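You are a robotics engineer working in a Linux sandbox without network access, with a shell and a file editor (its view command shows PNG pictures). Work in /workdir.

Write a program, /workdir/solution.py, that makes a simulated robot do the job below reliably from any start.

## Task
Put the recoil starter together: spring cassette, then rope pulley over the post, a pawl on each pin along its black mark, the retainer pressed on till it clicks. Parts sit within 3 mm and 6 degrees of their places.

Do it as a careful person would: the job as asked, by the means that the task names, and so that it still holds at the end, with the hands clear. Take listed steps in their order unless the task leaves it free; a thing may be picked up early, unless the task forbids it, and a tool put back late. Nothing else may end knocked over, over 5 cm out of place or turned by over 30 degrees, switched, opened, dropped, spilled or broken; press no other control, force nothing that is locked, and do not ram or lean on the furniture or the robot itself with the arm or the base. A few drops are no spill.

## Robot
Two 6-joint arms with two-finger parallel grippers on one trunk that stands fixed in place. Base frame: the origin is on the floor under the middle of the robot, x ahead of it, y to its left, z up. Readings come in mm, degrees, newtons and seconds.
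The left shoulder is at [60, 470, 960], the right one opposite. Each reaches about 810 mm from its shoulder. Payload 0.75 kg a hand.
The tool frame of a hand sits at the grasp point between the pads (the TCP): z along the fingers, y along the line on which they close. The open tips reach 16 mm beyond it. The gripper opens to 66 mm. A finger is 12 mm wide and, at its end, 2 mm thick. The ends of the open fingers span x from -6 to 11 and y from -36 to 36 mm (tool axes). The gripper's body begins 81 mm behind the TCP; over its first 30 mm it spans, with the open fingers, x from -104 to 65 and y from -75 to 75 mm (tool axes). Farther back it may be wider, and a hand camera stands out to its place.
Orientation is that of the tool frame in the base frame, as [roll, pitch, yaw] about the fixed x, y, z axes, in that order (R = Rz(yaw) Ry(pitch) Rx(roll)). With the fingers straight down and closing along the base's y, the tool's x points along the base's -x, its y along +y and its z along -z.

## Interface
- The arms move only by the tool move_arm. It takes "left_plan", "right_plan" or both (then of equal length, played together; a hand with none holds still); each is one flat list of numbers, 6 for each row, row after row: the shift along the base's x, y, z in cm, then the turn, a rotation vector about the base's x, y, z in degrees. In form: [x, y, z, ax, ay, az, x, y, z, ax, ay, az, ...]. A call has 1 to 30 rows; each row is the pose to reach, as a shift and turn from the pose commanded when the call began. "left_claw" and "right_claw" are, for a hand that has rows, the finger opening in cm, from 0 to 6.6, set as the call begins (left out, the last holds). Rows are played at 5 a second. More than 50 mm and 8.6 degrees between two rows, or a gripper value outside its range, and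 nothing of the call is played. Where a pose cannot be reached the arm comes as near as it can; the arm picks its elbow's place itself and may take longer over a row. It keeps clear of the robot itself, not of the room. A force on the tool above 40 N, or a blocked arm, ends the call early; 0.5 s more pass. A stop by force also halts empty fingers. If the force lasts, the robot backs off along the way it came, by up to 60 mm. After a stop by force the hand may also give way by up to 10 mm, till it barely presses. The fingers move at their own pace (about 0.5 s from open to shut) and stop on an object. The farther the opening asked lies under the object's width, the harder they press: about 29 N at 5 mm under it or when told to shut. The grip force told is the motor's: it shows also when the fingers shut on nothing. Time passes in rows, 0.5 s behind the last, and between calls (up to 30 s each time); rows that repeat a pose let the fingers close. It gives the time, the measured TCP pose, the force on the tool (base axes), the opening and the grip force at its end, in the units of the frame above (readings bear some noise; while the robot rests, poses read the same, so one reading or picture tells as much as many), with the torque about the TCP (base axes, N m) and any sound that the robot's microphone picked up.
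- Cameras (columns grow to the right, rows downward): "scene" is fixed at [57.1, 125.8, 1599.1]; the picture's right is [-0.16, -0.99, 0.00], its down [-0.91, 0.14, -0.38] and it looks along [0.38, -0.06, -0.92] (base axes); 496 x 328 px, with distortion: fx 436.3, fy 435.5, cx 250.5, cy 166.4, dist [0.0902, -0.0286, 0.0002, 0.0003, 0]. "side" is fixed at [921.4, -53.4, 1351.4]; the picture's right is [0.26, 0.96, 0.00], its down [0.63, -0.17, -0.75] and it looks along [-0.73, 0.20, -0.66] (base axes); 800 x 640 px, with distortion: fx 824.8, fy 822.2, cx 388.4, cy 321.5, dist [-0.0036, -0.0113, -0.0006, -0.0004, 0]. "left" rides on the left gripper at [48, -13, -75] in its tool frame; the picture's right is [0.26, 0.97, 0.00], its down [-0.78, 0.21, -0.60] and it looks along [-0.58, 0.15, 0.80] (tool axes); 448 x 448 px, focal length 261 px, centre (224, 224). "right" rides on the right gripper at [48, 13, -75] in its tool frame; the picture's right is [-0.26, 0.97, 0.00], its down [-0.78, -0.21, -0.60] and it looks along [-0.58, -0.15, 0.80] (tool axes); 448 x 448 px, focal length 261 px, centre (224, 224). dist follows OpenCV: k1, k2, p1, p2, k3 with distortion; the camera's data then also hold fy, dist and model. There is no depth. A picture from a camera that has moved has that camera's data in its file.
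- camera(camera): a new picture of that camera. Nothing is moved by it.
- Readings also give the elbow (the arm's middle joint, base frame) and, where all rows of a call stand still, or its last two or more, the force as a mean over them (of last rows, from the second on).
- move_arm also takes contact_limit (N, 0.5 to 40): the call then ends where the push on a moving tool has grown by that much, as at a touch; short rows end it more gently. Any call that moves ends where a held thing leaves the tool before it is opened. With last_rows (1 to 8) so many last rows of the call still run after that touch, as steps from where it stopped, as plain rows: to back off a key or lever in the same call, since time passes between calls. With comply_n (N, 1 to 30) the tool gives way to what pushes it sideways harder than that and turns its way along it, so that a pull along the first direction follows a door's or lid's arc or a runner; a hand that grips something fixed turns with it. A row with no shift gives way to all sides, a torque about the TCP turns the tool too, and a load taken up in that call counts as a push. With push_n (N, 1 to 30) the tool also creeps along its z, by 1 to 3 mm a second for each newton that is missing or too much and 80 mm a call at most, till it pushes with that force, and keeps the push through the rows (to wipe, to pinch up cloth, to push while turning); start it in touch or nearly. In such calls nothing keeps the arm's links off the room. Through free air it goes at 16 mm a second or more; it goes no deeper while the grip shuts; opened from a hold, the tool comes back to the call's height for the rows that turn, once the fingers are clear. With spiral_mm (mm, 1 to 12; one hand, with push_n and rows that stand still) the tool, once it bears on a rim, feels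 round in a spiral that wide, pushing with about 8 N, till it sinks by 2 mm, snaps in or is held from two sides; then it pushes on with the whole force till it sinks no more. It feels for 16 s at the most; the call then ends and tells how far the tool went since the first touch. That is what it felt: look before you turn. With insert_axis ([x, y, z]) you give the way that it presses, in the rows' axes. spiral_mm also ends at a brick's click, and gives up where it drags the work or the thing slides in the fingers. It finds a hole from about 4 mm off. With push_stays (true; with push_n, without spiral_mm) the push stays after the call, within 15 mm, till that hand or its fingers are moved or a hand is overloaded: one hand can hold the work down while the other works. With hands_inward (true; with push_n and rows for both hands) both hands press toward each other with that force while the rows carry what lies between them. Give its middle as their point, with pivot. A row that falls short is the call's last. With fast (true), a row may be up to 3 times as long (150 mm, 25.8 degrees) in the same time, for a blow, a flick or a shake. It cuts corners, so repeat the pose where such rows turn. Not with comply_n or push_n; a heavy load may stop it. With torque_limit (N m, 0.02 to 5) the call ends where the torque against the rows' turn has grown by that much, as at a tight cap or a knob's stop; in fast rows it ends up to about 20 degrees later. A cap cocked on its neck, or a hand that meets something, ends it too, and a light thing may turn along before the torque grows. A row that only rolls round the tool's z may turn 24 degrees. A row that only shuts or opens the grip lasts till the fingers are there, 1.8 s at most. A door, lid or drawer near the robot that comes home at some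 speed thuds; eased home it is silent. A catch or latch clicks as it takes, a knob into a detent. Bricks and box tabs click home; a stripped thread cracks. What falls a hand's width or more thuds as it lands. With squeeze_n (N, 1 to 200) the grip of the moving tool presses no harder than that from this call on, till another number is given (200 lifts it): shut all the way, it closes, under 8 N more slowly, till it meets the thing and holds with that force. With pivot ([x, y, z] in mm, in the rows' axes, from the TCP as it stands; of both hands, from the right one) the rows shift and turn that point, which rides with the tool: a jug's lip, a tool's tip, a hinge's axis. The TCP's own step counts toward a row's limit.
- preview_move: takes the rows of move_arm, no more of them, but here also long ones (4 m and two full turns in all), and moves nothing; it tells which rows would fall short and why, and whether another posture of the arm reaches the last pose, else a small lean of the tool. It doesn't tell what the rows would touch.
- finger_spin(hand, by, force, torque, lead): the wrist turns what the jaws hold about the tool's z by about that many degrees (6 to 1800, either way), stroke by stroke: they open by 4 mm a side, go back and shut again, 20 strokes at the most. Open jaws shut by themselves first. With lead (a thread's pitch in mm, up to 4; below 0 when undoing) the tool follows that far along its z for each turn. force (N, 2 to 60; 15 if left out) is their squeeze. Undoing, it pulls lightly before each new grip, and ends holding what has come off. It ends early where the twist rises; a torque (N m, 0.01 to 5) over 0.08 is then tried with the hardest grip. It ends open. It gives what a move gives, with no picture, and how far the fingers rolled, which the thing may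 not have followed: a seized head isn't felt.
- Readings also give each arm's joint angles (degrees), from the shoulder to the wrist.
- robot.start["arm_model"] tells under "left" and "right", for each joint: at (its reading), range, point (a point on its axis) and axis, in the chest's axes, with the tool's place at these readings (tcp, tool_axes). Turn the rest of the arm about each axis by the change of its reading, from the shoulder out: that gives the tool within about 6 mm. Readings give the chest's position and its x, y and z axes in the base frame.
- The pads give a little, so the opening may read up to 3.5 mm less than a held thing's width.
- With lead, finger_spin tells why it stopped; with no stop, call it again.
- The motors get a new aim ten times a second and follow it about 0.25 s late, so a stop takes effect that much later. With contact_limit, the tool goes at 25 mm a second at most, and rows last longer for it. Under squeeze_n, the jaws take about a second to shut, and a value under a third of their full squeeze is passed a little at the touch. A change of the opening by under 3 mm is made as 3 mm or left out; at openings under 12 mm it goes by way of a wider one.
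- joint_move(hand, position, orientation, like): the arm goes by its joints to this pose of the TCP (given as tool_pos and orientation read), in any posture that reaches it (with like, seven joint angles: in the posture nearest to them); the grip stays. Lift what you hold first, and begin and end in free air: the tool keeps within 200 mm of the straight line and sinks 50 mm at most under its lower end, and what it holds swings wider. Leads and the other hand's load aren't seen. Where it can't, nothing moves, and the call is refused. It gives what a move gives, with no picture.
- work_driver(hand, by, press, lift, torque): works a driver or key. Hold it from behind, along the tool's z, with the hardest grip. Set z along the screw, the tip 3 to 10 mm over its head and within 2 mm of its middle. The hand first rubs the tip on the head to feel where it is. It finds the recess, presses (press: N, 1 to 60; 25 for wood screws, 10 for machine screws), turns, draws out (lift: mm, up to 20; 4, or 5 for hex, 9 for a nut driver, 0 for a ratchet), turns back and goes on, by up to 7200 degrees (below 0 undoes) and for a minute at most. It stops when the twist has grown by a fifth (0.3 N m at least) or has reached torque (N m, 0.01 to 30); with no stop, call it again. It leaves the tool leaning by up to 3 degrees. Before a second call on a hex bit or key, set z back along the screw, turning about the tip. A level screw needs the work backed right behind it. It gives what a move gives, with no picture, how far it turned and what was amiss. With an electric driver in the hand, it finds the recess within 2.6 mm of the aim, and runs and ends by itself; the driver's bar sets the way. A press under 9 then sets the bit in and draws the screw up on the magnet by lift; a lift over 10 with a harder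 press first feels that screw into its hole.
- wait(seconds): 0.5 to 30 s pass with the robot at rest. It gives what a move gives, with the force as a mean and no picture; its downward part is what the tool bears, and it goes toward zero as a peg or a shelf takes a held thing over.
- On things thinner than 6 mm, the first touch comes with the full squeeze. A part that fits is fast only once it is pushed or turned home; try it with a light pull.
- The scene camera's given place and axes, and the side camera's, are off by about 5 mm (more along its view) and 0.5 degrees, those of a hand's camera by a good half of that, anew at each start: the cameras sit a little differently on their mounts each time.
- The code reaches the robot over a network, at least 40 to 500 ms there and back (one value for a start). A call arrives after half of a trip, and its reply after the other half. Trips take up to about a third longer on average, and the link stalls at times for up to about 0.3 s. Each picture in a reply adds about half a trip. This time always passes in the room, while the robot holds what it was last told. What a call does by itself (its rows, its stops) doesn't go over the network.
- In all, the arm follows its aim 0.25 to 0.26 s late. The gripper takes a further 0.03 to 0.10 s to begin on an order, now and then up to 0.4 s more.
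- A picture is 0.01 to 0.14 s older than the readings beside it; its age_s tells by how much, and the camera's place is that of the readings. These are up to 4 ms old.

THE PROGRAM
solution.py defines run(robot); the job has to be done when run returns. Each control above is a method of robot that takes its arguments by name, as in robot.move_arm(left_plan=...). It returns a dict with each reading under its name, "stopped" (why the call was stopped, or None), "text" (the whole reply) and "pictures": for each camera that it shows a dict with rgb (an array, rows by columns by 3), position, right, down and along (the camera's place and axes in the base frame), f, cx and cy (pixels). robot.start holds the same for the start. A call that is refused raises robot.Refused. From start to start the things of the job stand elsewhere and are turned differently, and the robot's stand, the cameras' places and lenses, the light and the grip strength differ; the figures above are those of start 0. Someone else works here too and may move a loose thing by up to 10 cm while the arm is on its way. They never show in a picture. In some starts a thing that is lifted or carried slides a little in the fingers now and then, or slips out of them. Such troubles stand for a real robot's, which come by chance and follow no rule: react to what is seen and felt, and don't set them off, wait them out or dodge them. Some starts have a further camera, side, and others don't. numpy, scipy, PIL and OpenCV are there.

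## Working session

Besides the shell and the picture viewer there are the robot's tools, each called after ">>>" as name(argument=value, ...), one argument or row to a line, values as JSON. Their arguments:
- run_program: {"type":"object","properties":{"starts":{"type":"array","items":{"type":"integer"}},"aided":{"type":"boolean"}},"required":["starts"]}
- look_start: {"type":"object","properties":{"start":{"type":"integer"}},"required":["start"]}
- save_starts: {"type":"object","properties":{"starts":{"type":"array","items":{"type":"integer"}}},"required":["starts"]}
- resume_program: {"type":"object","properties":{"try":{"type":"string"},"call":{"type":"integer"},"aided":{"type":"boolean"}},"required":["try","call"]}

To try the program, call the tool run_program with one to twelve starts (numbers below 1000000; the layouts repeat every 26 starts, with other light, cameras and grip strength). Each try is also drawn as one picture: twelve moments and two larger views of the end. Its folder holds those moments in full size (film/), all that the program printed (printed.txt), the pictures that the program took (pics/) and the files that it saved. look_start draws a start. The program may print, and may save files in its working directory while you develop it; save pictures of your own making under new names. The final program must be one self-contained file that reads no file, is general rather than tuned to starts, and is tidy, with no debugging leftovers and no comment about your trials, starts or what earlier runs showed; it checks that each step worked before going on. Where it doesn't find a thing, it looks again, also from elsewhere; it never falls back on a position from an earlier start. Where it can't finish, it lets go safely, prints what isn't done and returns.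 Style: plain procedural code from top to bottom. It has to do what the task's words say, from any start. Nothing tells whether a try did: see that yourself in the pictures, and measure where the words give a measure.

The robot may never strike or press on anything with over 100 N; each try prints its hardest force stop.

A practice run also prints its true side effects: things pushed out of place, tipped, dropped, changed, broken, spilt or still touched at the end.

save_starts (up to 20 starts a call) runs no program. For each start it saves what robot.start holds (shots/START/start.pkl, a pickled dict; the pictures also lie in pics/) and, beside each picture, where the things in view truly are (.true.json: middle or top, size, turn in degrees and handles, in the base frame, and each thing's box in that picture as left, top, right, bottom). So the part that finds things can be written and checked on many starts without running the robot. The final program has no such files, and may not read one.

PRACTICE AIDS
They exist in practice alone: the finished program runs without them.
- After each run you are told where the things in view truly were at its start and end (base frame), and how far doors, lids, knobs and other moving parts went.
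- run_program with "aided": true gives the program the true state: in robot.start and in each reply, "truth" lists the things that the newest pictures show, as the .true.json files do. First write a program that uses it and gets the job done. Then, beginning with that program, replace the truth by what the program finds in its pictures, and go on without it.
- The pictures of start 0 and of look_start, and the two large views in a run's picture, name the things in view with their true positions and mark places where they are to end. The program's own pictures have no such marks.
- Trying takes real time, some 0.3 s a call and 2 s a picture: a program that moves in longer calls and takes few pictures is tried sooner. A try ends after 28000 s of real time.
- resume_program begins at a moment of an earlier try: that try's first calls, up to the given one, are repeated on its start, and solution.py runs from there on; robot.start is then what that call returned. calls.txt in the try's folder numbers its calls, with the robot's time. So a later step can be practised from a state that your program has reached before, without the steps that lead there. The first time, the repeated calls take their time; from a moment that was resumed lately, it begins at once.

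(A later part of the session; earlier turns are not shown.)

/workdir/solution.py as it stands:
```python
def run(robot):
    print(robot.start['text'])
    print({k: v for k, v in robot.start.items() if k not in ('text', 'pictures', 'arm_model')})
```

View /workdir/pics/m.png

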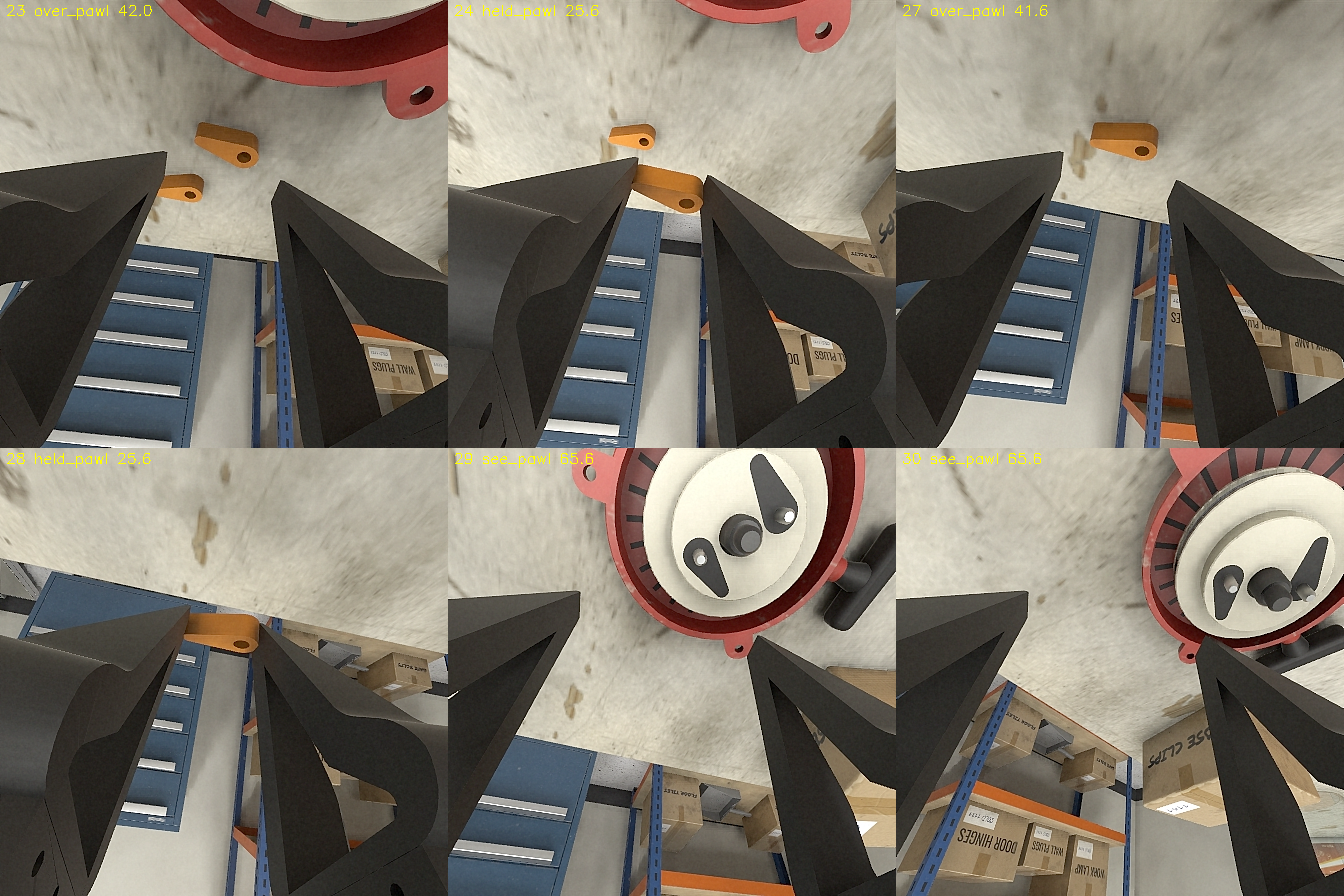

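```bash
cd /workdir && cat src/build.sh && src/build.sh && wc -l solution.py src/*.py && cat src/a_geo.py src/b_move.py
```

```text
#!/bin/bash
cd /workdir/src
if [ "$1" = final ]; then cat a_geo.py b_move.py c_see.py d_find.py e_plan.py f_look.py g_job.py | grep -vE '^\s*(note|keep)[(.]' > ../solution.py
else cat a_geo.py b_move.py c_see.py d_find.py e_plan.py f_look.py g_job.py z_dev.py > ../solution.py; fi
python -m pyflakes ../solution.py 2>/dev/null; python -c "import ast;ast.parse(open('../solution.py').read())"; wc -l ../solution.py
1678 ../solution.py
  1678 solution.py
   117 src/a_geo.py
   167 src/b_move.py
   292 src/c_see.py
   121 src/d_find.py
   122 src/e_plan.py
   267 src/f_look.py
   536 src/g_job.py
   108 src/x_exp1.py
    17 src/x_exp2.py
    15 src/x_exp3.py
    35 src/x_exp4.py
    30 src/x_exp5.py
    56 src/z_dev.py
  3561 total
"""Assemble a recoil starter: spring cassette, rope pulley, two pawls, retainer.

Poses are 4x4 matrices in the base frame, lengths are in mm, angles in degrees.
A part's frame stands on its underside, on the axis of its hole.
"""
from itertools import product
from types import SimpleNamespace

import cv2
import numpy as np
from numpy.linalg import inv, norm
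from scipy.optimize import least_squares
from scipy.spatial.transform import Rotation

# ------------------------------------------------------------------ the robot

SHOULDER = {"left": np.array([60.0, 470, 960]), "right": np.array([60.0, -470, 960])}
UPPER_ARM, FOREARM, HAND = (59.55, 0, 300), 300.0, 199.7
WRIST_REACH = 598.0
WORK_RANGE = np.array([(-165, -95, 27, -70, 14, -165), (165, 68, 165, 70, 116, 165)])
FULL_RANGE = np.array([(-172, -100, 20, -85, 8, -173), (172, 69.5, 172, 85, 122, 173)])
MOST_SAG = np.array([1.2, 3, 3.5, 5, 4, 5])
FRICTION = np.array([0.30, 0.90, 0.35, 0, 0, 0])            # a moving joint trails by this
GIVE = np.array([0.08, 0.012, 0.014, 0.3, 0.09, 0.3])       # how soft the joints are
FINGERTIP = np.array([3.3, 0, 16.3])                        # between the tips, tool frame
WIDE_OPEN = 66.0


class Failure(Exception):
    """A step has not worked."""


# ------------------------------------------------------------------ geometry

def pose(xyz=(0, 0, 0), yaw=0.0, pitch=0.0):
    """A shift, then a turn about z, then a turn about the new y."""
    a, b = np.radians(yaw), np.radians(pitch)
    ca, sa, cb, sb = np.cos(a), np.sin(a), np.cos(b), np.sin(b)
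    return np.array([[ca * cb, -sa, ca * sb, xyz[0]],
                     [sa * cb, ca, sa * sb, xyz[1]],
                     [-sb, 0, cb, xyz[2]],
                     [0, 0, 0, 1]])


def rigid(rotation, position):
    result = np.eye(4)
    result[:3, :3], result[:3, 3] = rotation, position
    return result


def from_vector(vector):
    """The pose of six numbers: a shift and a rotation vector."""
    return rigid(Rotation.from_rotvec(vector[3:], degrees=True).as_matrix(), vector[:3])


def to_vector(frame):
    return np.r_[frame[:3, 3], Rotation.from_matrix(frame[:3, :3]).as_rotvec(degrees=True)]


def carry_points(frame, points):
    return np.asarray(points) @ frame[:3, :3].T + frame[:3, 3]


def raised(frame, height):
    return pose((0, 0, height)) @ frame


def wrap(angle):
    return (angle + 180) % 360 - 180


def bearing(vector):
    return np.degrees(np.arctan2(vector[1], vector[0]))


def heading(angle):
    return np.stack([np.cos(np.radians(angle)), np.sin(np.radians(angle))], -1)


def yaw_of(frame):
    return bearing(frame[:, 0])


def lean_of(frame):
    return np.degrees(np.arccos(np.clip(frame[2, 2], -1, 1)))


def level(frame, height=0.0):
    """The frame set upright, turned about the point of its axis at this height."""
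    return pose(carry_points(frame, (0, 0, height)) - (0, 0, height), yaw_of(frame))


def apart(first, second):
    """Distance of two frames, seen from above."""
    return norm(first[:2, 3] - second[:2, 3])


def forward(side, q):
    """Tool pose for waist, shoulder, elbow, forearm roll, wrist pitch and wrist roll."""
    return (pose(SHOULDER[side], q[0], q[1]) @ pose(UPPER_ARM, 0, q[2])
            @ pose((0, 0, FOREARM), q[3], q[4]) @ pose((0, 0, HAND), q[5]))


def backward(side, tool):
    """Joint angles for a tool pose; beyond reach the elbow comes out straight."""
    wrist = tool[:3, 3] - HAND * tool[:3, 2] - SHOULDER[side]
    upper, crank = norm(UPPER_ARM), np.arctan2(UPPER_ARM[0], UPPER_ARM[2])
    cosine = (wrist @ wrist - upper ** 2 - FOREARM ** 2) / (2 * upper * FOREARM)
    bend = np.arccos(np.clip(cosine, -1, 1))
    lift = (np.arctan2(norm(wrist[:2]), wrist[2]) - crank
            - np.arctan2(FOREARM * np.sin(bend), upper + FOREARM * np.cos(bend)))
    waist, shoulder, elbow = bearing(wrist), np.degrees(lift), np.degrees(bend + crank)
    rest = pose(yaw=waist, pitch=shoulder + elbow)[:3, :3].T @ tool[:3, :3]
    return np.array([waist, shoulder, elbow, bearing(rest[:, 2]), lean_of(rest),
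                     bearing((-rest[2, 0], rest[2, 1]))])


# ------------------------------------------------------------------ moving an arm

def new_arm(robot, side):
    """An arm's state. offsets: true minus read joint angles; sag: commanded minus read;
    base: the shift that makes its measurements agree with the other arm's."""
    arm = SimpleNamespace(robot=robot, side=side, offsets=np.zeros(6), base=np.eye(4), sag=np.zeros(6), rests=1,
                          calibrated=False, parked=False, grasp=None, clicked=False)
    take_reading(arm, robot.start)
    arm.command = forward(side, arm.joints)
    arm.mount = arm.given_mount = inv(arm.command) @ prepare(robot.start["pictures"][side]).camera
    return arm


def take_reading(arm, reply):
    turn = Rotation.from_euler("xyz", reply[arm.side + "_orientation"], degrees=True)
    arm.joints = backward(arm.side, rigid(turn.as_matrix(), reply[arm.side + "_tool_pos"]))
    arm.opening = reply[arm.side + "_gripper_width"]
    sounds = reply.get("text", "").partition("heard")[2]
    arm.clicked |= "snap" in sounds or "click" in sounds
    arm.reply = reply


def steady_joints(arm):
    """The joint readings without the wrist's tremor round its command."""
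    return np.r_[arm.joints[:3], (backward(arm.side, arm.command) - arm.sag)[3:]]


def tool_at(arm, q):
    """Where the tool truly is when the joints read so."""
    return arm.base @ forward(arm.side, q + arm.offsets)


def tool_of(arm):
    return tool_at(arm, arm.joints)


def joints_for(arm, tool):
    """What the joints read when the tool truly has this pose."""
    return backward(arm.side, inv(arm.base) @ tool) - arm.offsets


def send(arm, commands, **options):
    """Play commanded poses, in calls of at most 30 rows."""
    for first in range(0, len(commands), 30):
        rows, batch = [], commands[first:first + 30]
        for command in batch:
            turn = Rotation.from_matrix(command[:3, :3] @ arm.command[:3, :3].T)
            rows += [*(command[:3, 3] - arm.command[:3, 3]) / 10, *turn.as_rotvec(degrees=True)]
        reply = arm.robot.move_arm(**{arm.side + "_plan": [float(v) for v in rows]}, **options)
        take_reading(arm, reply)
        arm.command = batch[-1]
        if reply["stopped"]:
            arm.command = forward(arm.side, arm.joints)
            raise Failure(f"the {arm.side} arm was stopped: {reply['stopped']}")


def follow(arm, path, free=True):
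    """Run through joint angles, leading each joint by its friction and its sag.
    In free air, the sag is learnt anew from where the joints come to rest."""
    start = last = arm.joints
    way, commands = np.zeros(6), [arm.command]
    for q in path:
        moving = np.abs(q - last) > 0.04
        way, last = np.where(moving, np.sign(q - last), way), np.where(moving, q, last)
        command = forward(arm.side, np.clip(q + arm.sag + way * FRICTION, *FULL_RANGE))
        change = to_vector(inv(commands[-1]) @ command)
        rows = int(max(norm(change[:3]) / 45, norm(change[3:]) / 8)) + 1
        commands += [commands[-1] @ from_vector(change * (k + 1) / rows) for k in range(rows)]
    send(arm, commands[1:])
    note.moves.append((arm.side, start, path, way, backward(arm.side, arm.command), arm.joints, free))
    if free:
        if norm((tool_of(arm) - tool_at(arm, path[-1]))[:3, 3]) > 35:
            arm.command = forward(arm.side, arm.joints + arm.sag)
            raise Failure(f"the {arm.side} arm has fallen short")
        arm.rests = 1 if np.abs(last - start).max() > 4 else min(arm.rests + 1, 4)
        trust = np.r_[(way[:3] != 0) * max(0.7, 1 / arm.rests), [1 / arm.rests] * 3]
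        arm.sag += trust * (backward(arm.side, arm.command) - arm.joints - way * FRICTION - arm.sag)
        arm.sag = arm.sag.clip(-MOST_SAG, MOST_SAG)


def line(side, start, goal, step=30.0):
    """Tool poses from start to goal. The wrist goes straight and the hand turns the way
    that its roll joint allows; the steps are short at both ends."""
    ends = []
    for tool in (start, goal):
        wrist = tool[:3, 3] - HAND * tool[:3, 2]
        angles = Rotation.from_matrix(tool[:3, :3] * [-1, 1, -1]).as_euler("ZYX", degrees=True)
        waist = bearing(wrist - SHOULDER[side])
        ends.append(np.r_[wrist[:2], tool[2, 3], waist + wrap(angles[0] - waist), angles[1:]])
    change = ends[1] - ends[0]
    count = int(1.5 * max(norm(change[:3]), 5 * norm(change[3:])) / step) + 2
    shares = (1 - np.cos(np.pi * np.arange(1, count + 1) / count)) / 2
    states = ends[0] + np.outer(shares, change)
    turns = Rotation.from_euler("ZYX", states[:, 3:], degrees=True).as_matrix() * [-1, 1, -1]
    return [rigid(turn, (*(state[:2] + HAND * turn[:2, 2]), state[2]))
            for state, turn in zip(states, turns)]


def move(arm, *goals, step=30.0, free=True):
    """Go through true tool poses in straight lines."""
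    stops = [tool_of(arm), *goals]
    tools = [tool for a, b in zip(stops, stops[1:]) for tool in line(arm.side, a, b, step)]
    follow(arm, [joints_for(arm, tool) for tool in tools], free)


def set_opening(arm, opening, **options):
    send(arm, [arm.command] * 3, **{arm.side + "_claw": float(opening) / 10}, **options)


def miss(arm, q, goal, point):
    """By how much a point of the tool and the tool's turn miss the goal at these joints."""
    tool = tool_at(arm, q)
    turn = Rotation.from_matrix(goal[:3, :3] @ tool[:3, :3].T).as_rotvec(degrees=True)
    return np.r_[carry_points(goal, point) - carry_points(tool, point), turn]


def effects(arm, q, point):
    """What a degree of each joint does to a point of the tool and to the tool's turn."""
    return -np.array([miss(arm, q + unit, tool_at(arm, q), point) for unit in np.eye(6)]).T


def step_toward(arm, goal, point, across, upright):
    """Joint angles that take a point of the tool to its goal nearby. The three big joints move in
    jerks, so only those are used that are worth moving, given the errors allowed across and upright."""
    q, scale, options = steady_joints(arm), np.array([across, across, upright, 1.2, 1.2, 1.5]), []
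    error, effect = miss(arm, q, goal, point) / scale, effects(arm, q, point) / scale[:, None]
    for big in product((False, True), repeat=3):
        used, change = np.array([*big, True, True, True]), np.zeros(6)
        change[used] = np.linalg.lstsq(effect[:, used], error, rcond=None)[0]
        options.append((norm(error - effect @ change) ** 2 + norm(0.1 * effect[:, :3] * big) ** 2, change))
    return q + min(options, key=lambda option: option[0])[1]


def settle(arm, goal, point=FINGERTIP, across=1.0, upright=2.0):
    """Bring a point of the tool to its goal, within the given errors."""
    for _ in range(8):
        error = miss(arm, steady_joints(arm), goal, point)
        if arm.rests > 2 and norm(error[:2]) < across and abs(error[2]) < upright and norm(error[3:]) < 2.2:
            return
        follow(arm, [step_toward(arm, goal, point, across, upright)])
    note('  UNSETTLED', miss(arm, arm.joints, goal, point))
    if norm(miss(arm, arm.joints, goal, point)[:3]) > 6:
        raise Failure(f"the {arm.side} hand does not get to its goal")


def lower(arm, goal, point, beyond, entry=0.0):
    """Let a point of the tool straight down until it is so far beyond its goal, or is held up.
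    The shoulder sinks in jerks, so the other joints are set for the height of entry, where
    the aim has to be exact. Gives the height at which the point is left over the goal."""
    height = wanted = -miss(arm, arm.joints, goal, point)[2]
    while height > 0.6 - beyond and wanted > height - 7:
        wanted -= np.clip(height + beyond, 1, 3)
        exact = max(entry, height - 5) if height > entry - 1.5 else max(0, height - 1.5)
        q = step_toward(arm, raised(goal, exact), point, 0.5, 1.0)
        q[1] += (wanted + miss(arm, q, goal, point)[2]) / effects(arm, q, point)[2, 1]
        follow(arm, [q], free=False)
        height = -miss(arm, arm.joints, goal, point)[2]
        note('    z', wanted, -miss(arm, arm.joints, goal, point)[:3], arm.reply[arm.side + '_force'], arm.opening)
    return height


def relax(arm):
    """Stop pressing, and stay."""
    tremor = np.clip(arm.joints - steady_joints(arm), -0.3, 0.3)
    send(arm, [forward(arm.side, arm.joints - tremor + arm.sag)] * 2)
```

```bash
cd /workdir && cat src/e_plan.py src/f_look.py
```

```text
# ------------------------------------------------------------------ keeping clear

BEAM_FRONT, BEAM_TOP = 192.0, 836.0     # the robot's own crossbeam


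def box_points(*spans):
    axes = [np.linspace(low, high, int((high - low) / 18) + 2) for low, high in spans]
    points = np.array(list(product(*axes)))
    return points[((points == points.min(0)) | (points == points.max(0))).sum(1) > 1]


HAND_POINTS = np.vstack([
    box_points((-32, 27), (-78, 78), (-115, -72)), box_points((-105, -55), (-25, 25), (-140, -86)),
    box_points((36, 64), (-24, 24), (-100, -72)),
    [(*point, z) for point in ring(45, 12)[0] for z in range(-120, -240, -25)]])
FINGER_POINTS = np.vstack([box_points((-30, 27), (0, 30), (-70, -50))] + [
    FINGER[a] + np.outer(np.linspace(0, 1, 9) ** 2, FINGER[b] - FINGER[a]) for a, b in ((0, 3), (0, 6), (1, 4), (2, 5))])


def cylinders(things):
    """What the things take up, as rows of x, y, radius and top."""
    return np.array([(*carry_points(thing.pose, (x, y, 0))[:2], radius, thing.pose[2, 3] + top)
                     for thing in things if thing.pose is not None
                     for x, y, radius, _, top in BODY[thing.kind]]).reshape(-1, 4)


def others(world, thing):
    return [other for other in world.things if other is not thing]


def hand_points(opening, load=None):
    """Points on the hand, in the tool frame; load is a held thing's kind and pose there."""
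    finger = FINGER_POINTS + (0, opening / 2, 0)
    points = [HAND_POINTS, finger, finger * (1, -1, 1)]
    if load:
        for x, y, radius, bottom, _ in BODY[load[0]]:
            points.append(carry_points(load[1], np.c_[ring(radius, 12)[0] + (x, y), [bottom] * 12]))
    return np.vstack(points)


def clearance(world, tool, points, solids):
    """The least gap between the hand and the solids, the clutter, the bench and the robot's beam."""
    points = carry_points(tool, points)
    gap = min(np.maximum(points[:, 0] - BEAM_FRONT, np.abs(points[:, 2] - BEAM_TOP + 30) - 30).min(),
              points[:len(HAND_POINTS), 2].min() - BENCH_HEIGHT)
    solids = np.vstack([solids, world.clutter])
    solids = solids[norm(solids[:, :2] - tool[:2, 3], axis=1) < solids[:, 2] + 220]
    if len(solids):
        beside = np.hypot(points[:, :1] - solids[:, 0], points[:, 1:2] - solids[:, 1]) - solids[:, 2]
        gap = min(gap, np.maximum(beside, points[:, 2:] - solids[:, 3]).min())
    return gap


def strain(arm, tool):
    """How awkward a pose is for the arm; infinite where it cannot be taken."""
    q = joints_for(arm, tool)
    if (q != q.clip(*WORK_RANGE)).any():
        return np.inf
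    tilt = 180 - lean_of(tool)
    return (tilt / 20) ** 2 + (q[5] / 120) ** 2 + (q[3] / 40) ** 2 + (
        max(0, 42 - q[2]) / 15 + max(0, q[1] - 62) / 3 + max(0, 22 - q[4]) / 4)


def cost(world, arm, tool, points, solids):
    """Strain, plus a price for coming near anything."""
    price = strain(arm, tool)
    if price < np.inf:
        gap = clearance(world, tool, points, solids)
        price += 4 * max(0, 1 - gap / 25) ** 2 if gap > 3 else np.inf
    return price


def within_reach(arm, tool):
    """The pose, drawn toward the shoulder if it lies too far out, and with the wrist bent no more than it can."""
    wrist = tool[:3, 3] - HAND * tool[:3, 2] - carry_points(arm.base, SHOULDER[arm.side])
    room = np.sqrt(max(WRIST_REACH ** 2 - wrist[2] ** 2, 0))
    q = joints_for(arm, pose((*wrist[:2] * min(0, room / norm(wrist[:2]) - 1), 0)) @ tool)
    q[4] = min(q[4], WORK_RANGE[1, 4])
    return tool_at(arm, q)


def travel(world, arm, goal):
    """Go to a pose by a way that keeps the hand and its load clear of everything.
    Only near its ends may that way come as close to things as these do."""
    start = tool_of(arm)
    points = hand_points(arm.opening, arm.grasp and (arm.grasp.thing.kind, arm.grasp.pose))
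    solids = cylinders(others(world, arm.grasp and arm.grasp.thing))
    ends = [(end[:3, 3], clearance(world, end, points, solids) - 2) for end in (start, goal)]

    def spare(tool):
        margin = min(22, *(gap + 0.2 * norm(tool[:3, 3] - end) for end, gap in ends))
        return clearance(world, tool, points, solids) - margin

    best = -np.inf, None
    for attempt in range(200):
        height = max(start[2, 3], goal[2, 3]) + (15 * attempt if attempt < 8 else world.chance.uniform(0, 200))
        stops = [raised(tool, height - tool[2, 3]) for tool in (start, goal)]
        if attempt >= 8:
            shift = pose((*world.chance.normal(0, 70, 2), 0))
            stops = [stops[0], *[shift @ stop for stop in stops if world.chance.random() < 0.7], stops[1]]
        stops = [within_reach(arm, stop) for stop in stops]
        stops = [stop for stop in stops if min(norm(stop - start), norm(stop - goal)) > 1] + [goal]
        tools = [tool for a, b in zip([start] + stops, stops) for tool in line(arm.side, a, b)]
        path = np.array([joints_for(arm, tool) for tool in tools])
        if np.abs(path - path.clip(*FULL_RANGE)).max() < 2:
            best = max(best, (min(map(spare, tools)), stops), key=lambda way: way[0])
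        if best[0] >= -attempt / 25:
            break
    else:
        raise Failure(f"no free way for the {arm.side} arm")
    note('    way', attempt, best[0], len(best[1]))
    arm.parked = False
    move(arm, *best[1])


def park(world, arm):
    if not arm.parked:
        out = np.sign(SHOULDER[arm.side][1])
        travel(world, arm, pose((380, out * 580, 1080), 0, 180))
        arm.parked = True


# ------------------------------------------------------------------ keeping track of things

ON_BENCH = (10, 10, 1.0, 0.7, 0.7, 10)
ALL_YAWS = {"housing": range(-6, 9, 3), "pulley": range(-90, 90, 9), "pawl": range(-180, 180, 12)}
NEAR_YAWS = {"housing": range(-6, 9, 3), "pulley": range(-12, 13, 6), "pawl": range(-18, 19, 6)}
RADIUS = {"housing": 66, "cassette": 28, "pulley": 39, "pawl": 15, "retainer": 21}
CLUTTER = {"bottle": [(42, 194)], "funnel": [(50, 25), (34, 55), (14, 102)], "carton": [(60, 72)]}
SEEN = 0.55                 # share of a thing's edges that a picture has to confirm


def new_world(robot):
    """Each thing has a pose, if known. A seated part also has its base and its place on that."""
    things = [SimpleNamespace(kind=kind, pose=None, base=None, place=None, measured=False, home=None)
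              for kind in ("housing", "cassette", "pulley", "pawl", "pawl", "retainer")]
    return SimpleNamespace(robot=robot, arms=[new_arm(robot, side) for side in SHOULDER], things=things,
                           cameras=[name for name in ("scene", "side") if name in robot.start["pictures"]],
                           housing=things[0], pulley=things[2], clutter=np.zeros((0, 4)), misses=[], stands=[],
                           failures=0, chance=np.random.default_rng(0))


def loose(world, kind):
    held = [arm.grasp.thing for arm in world.arms if arm.grasp]
    return [thing for thing in world.things
            if thing.kind == kind and thing.base is None and all(thing is not other for other in held)]


def seated(world, kind=None):
    return [thing for thing in world.things if thing.base is not None and kind in (None, thing.kind)]


def place_housing(world, frame):
    """Note the housing's pose, and with it those of the parts on it."""
    world.housing.pose, world.housing.measured = frame, True
    for thing in seated(world):
        thing.pose = thing.base.pose @ thing.place


def distance(arm, spot):
    return norm(spot[:2] - SHOULDER[arm.side][:2])


def handiest_arm(world, spot):
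    return min(world.arms, key=lambda arm: distance(arm, spot) - 90 * arm.calibrated)


def use(world, arm):
    """Get the other arm out of the way, and this one calibrated."""
    if not arm.calibrated:
        calibrate(world, arm)
    for other in world.arms:
        if other is not arm:
            park(world, other)


def sweep(world):
    """Pictures of the hands' cameras from high over the bench."""
    pictures = []
    for arm in world.arms:
        out = np.sign(SHOULDER[arm.side][1])
        for x, y, yaw in ((300, 330, -40), (330, 150, -30), (440, 150, -30), (440, 150, -110)):
            travel(world, arm, pose((x, out * y, 960), out * yaw, 190))
            pictures.append(hand_picture(arm))
        park(world, arm)
    return pictures


def survey(world, thorough=False):
    """Find the housing, the clutter and the loose parts from afar, with the arms out of the way."""
    for arm in world.arms:
        park(world, arm)
    fixed = [prepare(world.robot.camera(camera=name)["pictures"][name])
             for name in world.cameras]
    pictures = fixed + (sweep(world) if thorough else [])
    housing = world.housing
    sightings = [(picture, spot) for picture in pictures
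                 for _, spot in peaks(likeness(picture, "housing"), 100, 0.95, 1)]
    if not sightings:
        if thorough:
            raise Failure("the housing is not to be seen")
        return survey(world, True)
    picture, spot = sightings[0]
    if not (housing.measured and norm(spot - housing.pose[:2, 3]) < 28):
        place_housing(world, pose((*spot, BENCH_HEIGHT), handle_yaw(picture, spot)))
        housing.measured = False
    for picture, spot in sightings:
        if norm(housing.pose[:2, 3] - spot) < 45:
            picture.camera = pose((*housing.pose[:2, 3] - spot, 0)) @ picture.camera

    free = within(housing.pose[:2, 3], 430) & ~within(housing.pose[:2, 3], 72)
    votes = [clutter_likeness(behind(picture, ("housing", housing.pose))) for picture in fixed]
    world.clutter, apart_from = np.zeros((0, 4)), ~within(housing.pose[:2, 3], 95)
    for name, shape in CLUTTER.items():
        for _, spot in peaks(sum(vote[name] for vote in votes) * apart_from, 100, 0.15, 2 if name == "carton" else 1):
            world.clutter = np.vstack([world.clutter, [(*spot, r, BENCH_HEIGHT + top) for r, top in shape]])
            apart_from &= ~within(spot, 100)
            free &= ~within(spot, 45)
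            note(' clutter', name, spot, _)

    for kind in ("pulley", "retainer", "cassette", "pawl"):
        scores = np.max([likeness(picture, kind) * (0.75 if k else 1) for k, picture in enumerate(pictures)], 0)
        for missed, spot in world.misses:
            scores[within(spot, 22)] *= 0.6 if missed == kind else 1
        for thing in loose(world, kind):
            found = peaks(scores * free, 25, 0.1, 1)
            note(' survey', kind, found)
            thing.pose, thing.measured = pose((*found[0][1], BENCH_HEIGHT)) if found else None, False
            if found:
                free &= ~within(found[0][1], RADIUS[kind] + 5)


def viewpoint(world, arm, spot, turn=0, back=55, height=85):
    """An easy pose from which the arm's camera sees a spot. turn is counted from the
    direction in which the arm reaches out to the spot."""
    yaw = bearing(spot - SHOULDER[arm.side][:2]) + turn
    points, solids, options = hand_points(WIDE_OPEN), cylinders(world.things), []
    for aside, tilt, farther in product(range(-150, 180, 30), range(-30, 40, 10), (0, 40, 80, 130, 190)):
        place = spot - (back + farther) * heading(yaw + aside)
        tool = pose((*place, BENCH_HEIGHT + height + 0.45 * farther), yaw + aside, 180 - tilt)
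        _, down, depth = carry_points(inv(tool @ arm.mount), (*spot, BENCH_HEIGHT))
        price = strain(arm, tool) / 3 + (aside / 45) ** 2 + farther / 40 + 12 * (down / depth - 0.1) ** 2
        if price < np.inf and -0.5 < down / depth < 0.6:
            options.append((price, tool))
    for _, tool in sorted(options, key=lambda option: option[0]):
        if clearance(world, tool, points, solids) > 14:
            return tool
    raise Failure(f"the {arm.side} camera cannot get a view of {np.round(spot)}")


def look_at(world, arm, spot, *view):
    travel(world, arm, viewpoint(world, arm, spot, *view))
    if arm.opening < WIDE_OPEN - 1:
        set_opening(arm, WIDE_OPEN)
    return hand_picture(arm)


def sight_housing(world, picture, doubt):
    """The housing's pose in a picture, or None. It is sought where it was, then farther off."""
    known = world.housing.pose

    def near(guess, span):
        parts = [(thing.kind, guess @ inv(known) @ thing.pose) for thing in seated(world)]
        return wide_fit(behind(picture, *parts), "housing", guess, span, doubt, NEAR_YAWS["housing"])

    best = near(known, 14)
    if best[1] < 0.7:
        for _, spot in peaks(likeness(picture, "housing") * within(known[:2, 3], 170), 60, 0.3, 2):
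            for rise in (0, -9, 9) if doubt[2] > 5 else (0,):
                best = best_fit([best, near(pose((*spot, known[2, 3] + rise), yaw_of(known)), 14)])
    if apart(best[0], known) > 2:
        best = near(best[0], 1.2)
    note('  housing q', best[1], to_vector(inv(known) @ best[0]) if best[1] else '')
    return best[0] if best[1] > SEEN else None


def solve_arm(arm, mount, views):
    """Fit the arm's joint offsets, its camera's mount and the housing's pose to its views,
    each of them joint angles and the housing's pose in the camera. Gives that pose and the misfit."""
    spread = np.array([0.2, 0.4, 0.4, 3, 3, 3, 0.5, 0.5, 0.7, 0.3, 0.3, 0.3])
    first = level(forward(arm.side, views[0][0]) @ mount @ views[0][1])

    def errors(x):
        camera, housing, result = mount @ from_vector(x[6:12]), first @ pose(x[12:15], x[15]), []
        for q, seen in views:
            error = to_vector(inv(housing) @ forward(arm.side, q + x[:6]) @ camera @ seen)
            error[5] = between_vents(error[5])
            result += [*error / (0.3, 0.3, 0.4, 0.15, 0.15, 0.15) * 190 / norm(seen[:3, 3])]
        return np.r_[result, x[:12] / spread]

    solution = least_squares(errors, np.zeros(16))
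    arm.offsets, arm.mount = solution.x[:6], mount @ from_vector(solution.x[6:12])
    return first @ pose(solution.x[12:15], solution.x[15]), np.abs(solution.fun[:-12]).max()


def between_vents(angle):
    """The housing looks the same every 15 degrees."""
    return (angle + 7.5) % 15 - 7.5


def calibrate(world, arm):
    """Learn how the hand truly stands, from views of the housing from several sides."""
    for other in world.arms:
        if other is not arm:
            park(world, other)
    pictures, views = [], []
    known = world.housing.pose if world.housing.measured else None
    for view in [(0, 85, 130), (65, 60, 100), (-65, 60, 100), (0, 45, 90)] * 3:
        picture = look_at(world, arm, world.housing.pose[:2, 3], *view)
        keep('cal', arm, picture)
        pictures.append(picture)
        seen = sight_housing(world, picture, (20, 20, 20, 4, 4, 10))
        if seen is None:
            survey(world)
            continue
        mount, quality = find_mount(arm, pictures[-4:])
        mount = mount if quality > 0.6 else arm.given_mount
        views.append((arm.joints, inv(picture.camera) @ seen))
        housing, misfit = solve_arm(arm, mount, views)
        if misfit > 4:
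            views = views[-1:]
            housing, misfit = solve_arm(arm, mount, views)
        agreed = pose((*housing[:2, 3], BENCH_HEIGHT), yaw_of(housing))
        if known is not None and apart(known, housing) < 35:
            agreed = pose(known[:3, 3], yaw_of(housing) + between_vents(yaw_of(known) - yaw_of(housing)))
        arm.base = agreed @ inv(housing)
        place_housing(world, agreed @ pose(yaw=15 * round(wrap(yaw_of(world.housing.pose) - yaw_of(agreed)) / 15)))
        note('view', len(views), arm.offsets, housing[:3, 3], yaw_of(housing), 'misfit', misfit, 'base', agreed[:3, 3] - housing[:3, 3], yaw_of(arm.base))
        if len(views) >= 4 and quality > 0.6:
            arm.calibrated = True
            return
    raise Failure(f"the {arm.side} camera has not seen the housing well enough")


def find_housing(world):
    """Find the housing from afar, measure it from near by, and survey the bench from it."""
    survey(world)
    arm = handiest_arm(world, world.housing.pose[:2, 3])
    if arm.calibrated:
        picture = look_at(world, arm, world.housing.pose[:2, 3], 0, 85, 130)
        seen = sight_housing(world, picture, (20, 20, 2, 1, 1, 10))
        if seen is None:
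            raise Failure("the housing is not where it was")
        place_housing(world, level(seen))
    else:
        calibrate(world, arm)
    survey(world)


def sight_loose(world, arm, picture, kind, near):
    """The loose part of a kind that a picture shows nearest to a spot, or None."""
    scores = likeness(picture, kind) * within(near, 140)
    for thing in world.things:
        if thing.pose is not None and (thing is world.housing or thing.measured and thing.kind != kind):
            scores[within(thing.pose[:2, 3], RADIUS[thing.kind])] = 0
    spots = [spot for _, spot in peaks(scores, 22, 0.45, 3)]
    for spot in sorted(spots, key=lambda spot: norm(spot - near)) + [near]:
        found, quality = wide_fit(picture, kind, pose((*spot, BENCH_HEIGHT)), 12, ON_BENCH, ALL_YAWS.get(kind, (0,)))
        note('  sight', kind, spot, quality, found[:3, 3], yaw_of(found))
        if quality > SEEN:
            thing = min(loose(world, kind), key=lambda t: 100 if t.pose is None else apart(t.pose, found))
            thing.pose, thing.measured = level(found), True
            return thing
    return None


def find(world, kind):
    """A loose part of this kind, with its pose measured from near by."""
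    for attempt in range(5):
        known = [thing for thing in loose(world, kind) if thing.pose is not None]
        if known:
            known.sort(key=lambda t: (t.home is None, apart(t.pose, world.housing.pose)))
            thing = known[world.failures % len(known)]
            if thing.measured:
                return thing
            spot = thing.pose[:2, 3]
            arm = handiest_arm(world, spot)
            use(world, arm)
            for turn in (0, 60, -60)[:2 + (attempt > 0)]:
                picture = look_at(world, arm, spot, turn)
                keep('see_' + kind, arm, picture)
                thing = sight_loose(world, arm, picture, kind, spot)
                if thing:
                    return thing
            world.misses.append((kind, spot))
        survey(world, thorough=attempt % 2 == 1)
    raise Failure(f"the {kind} is not to be found")
```

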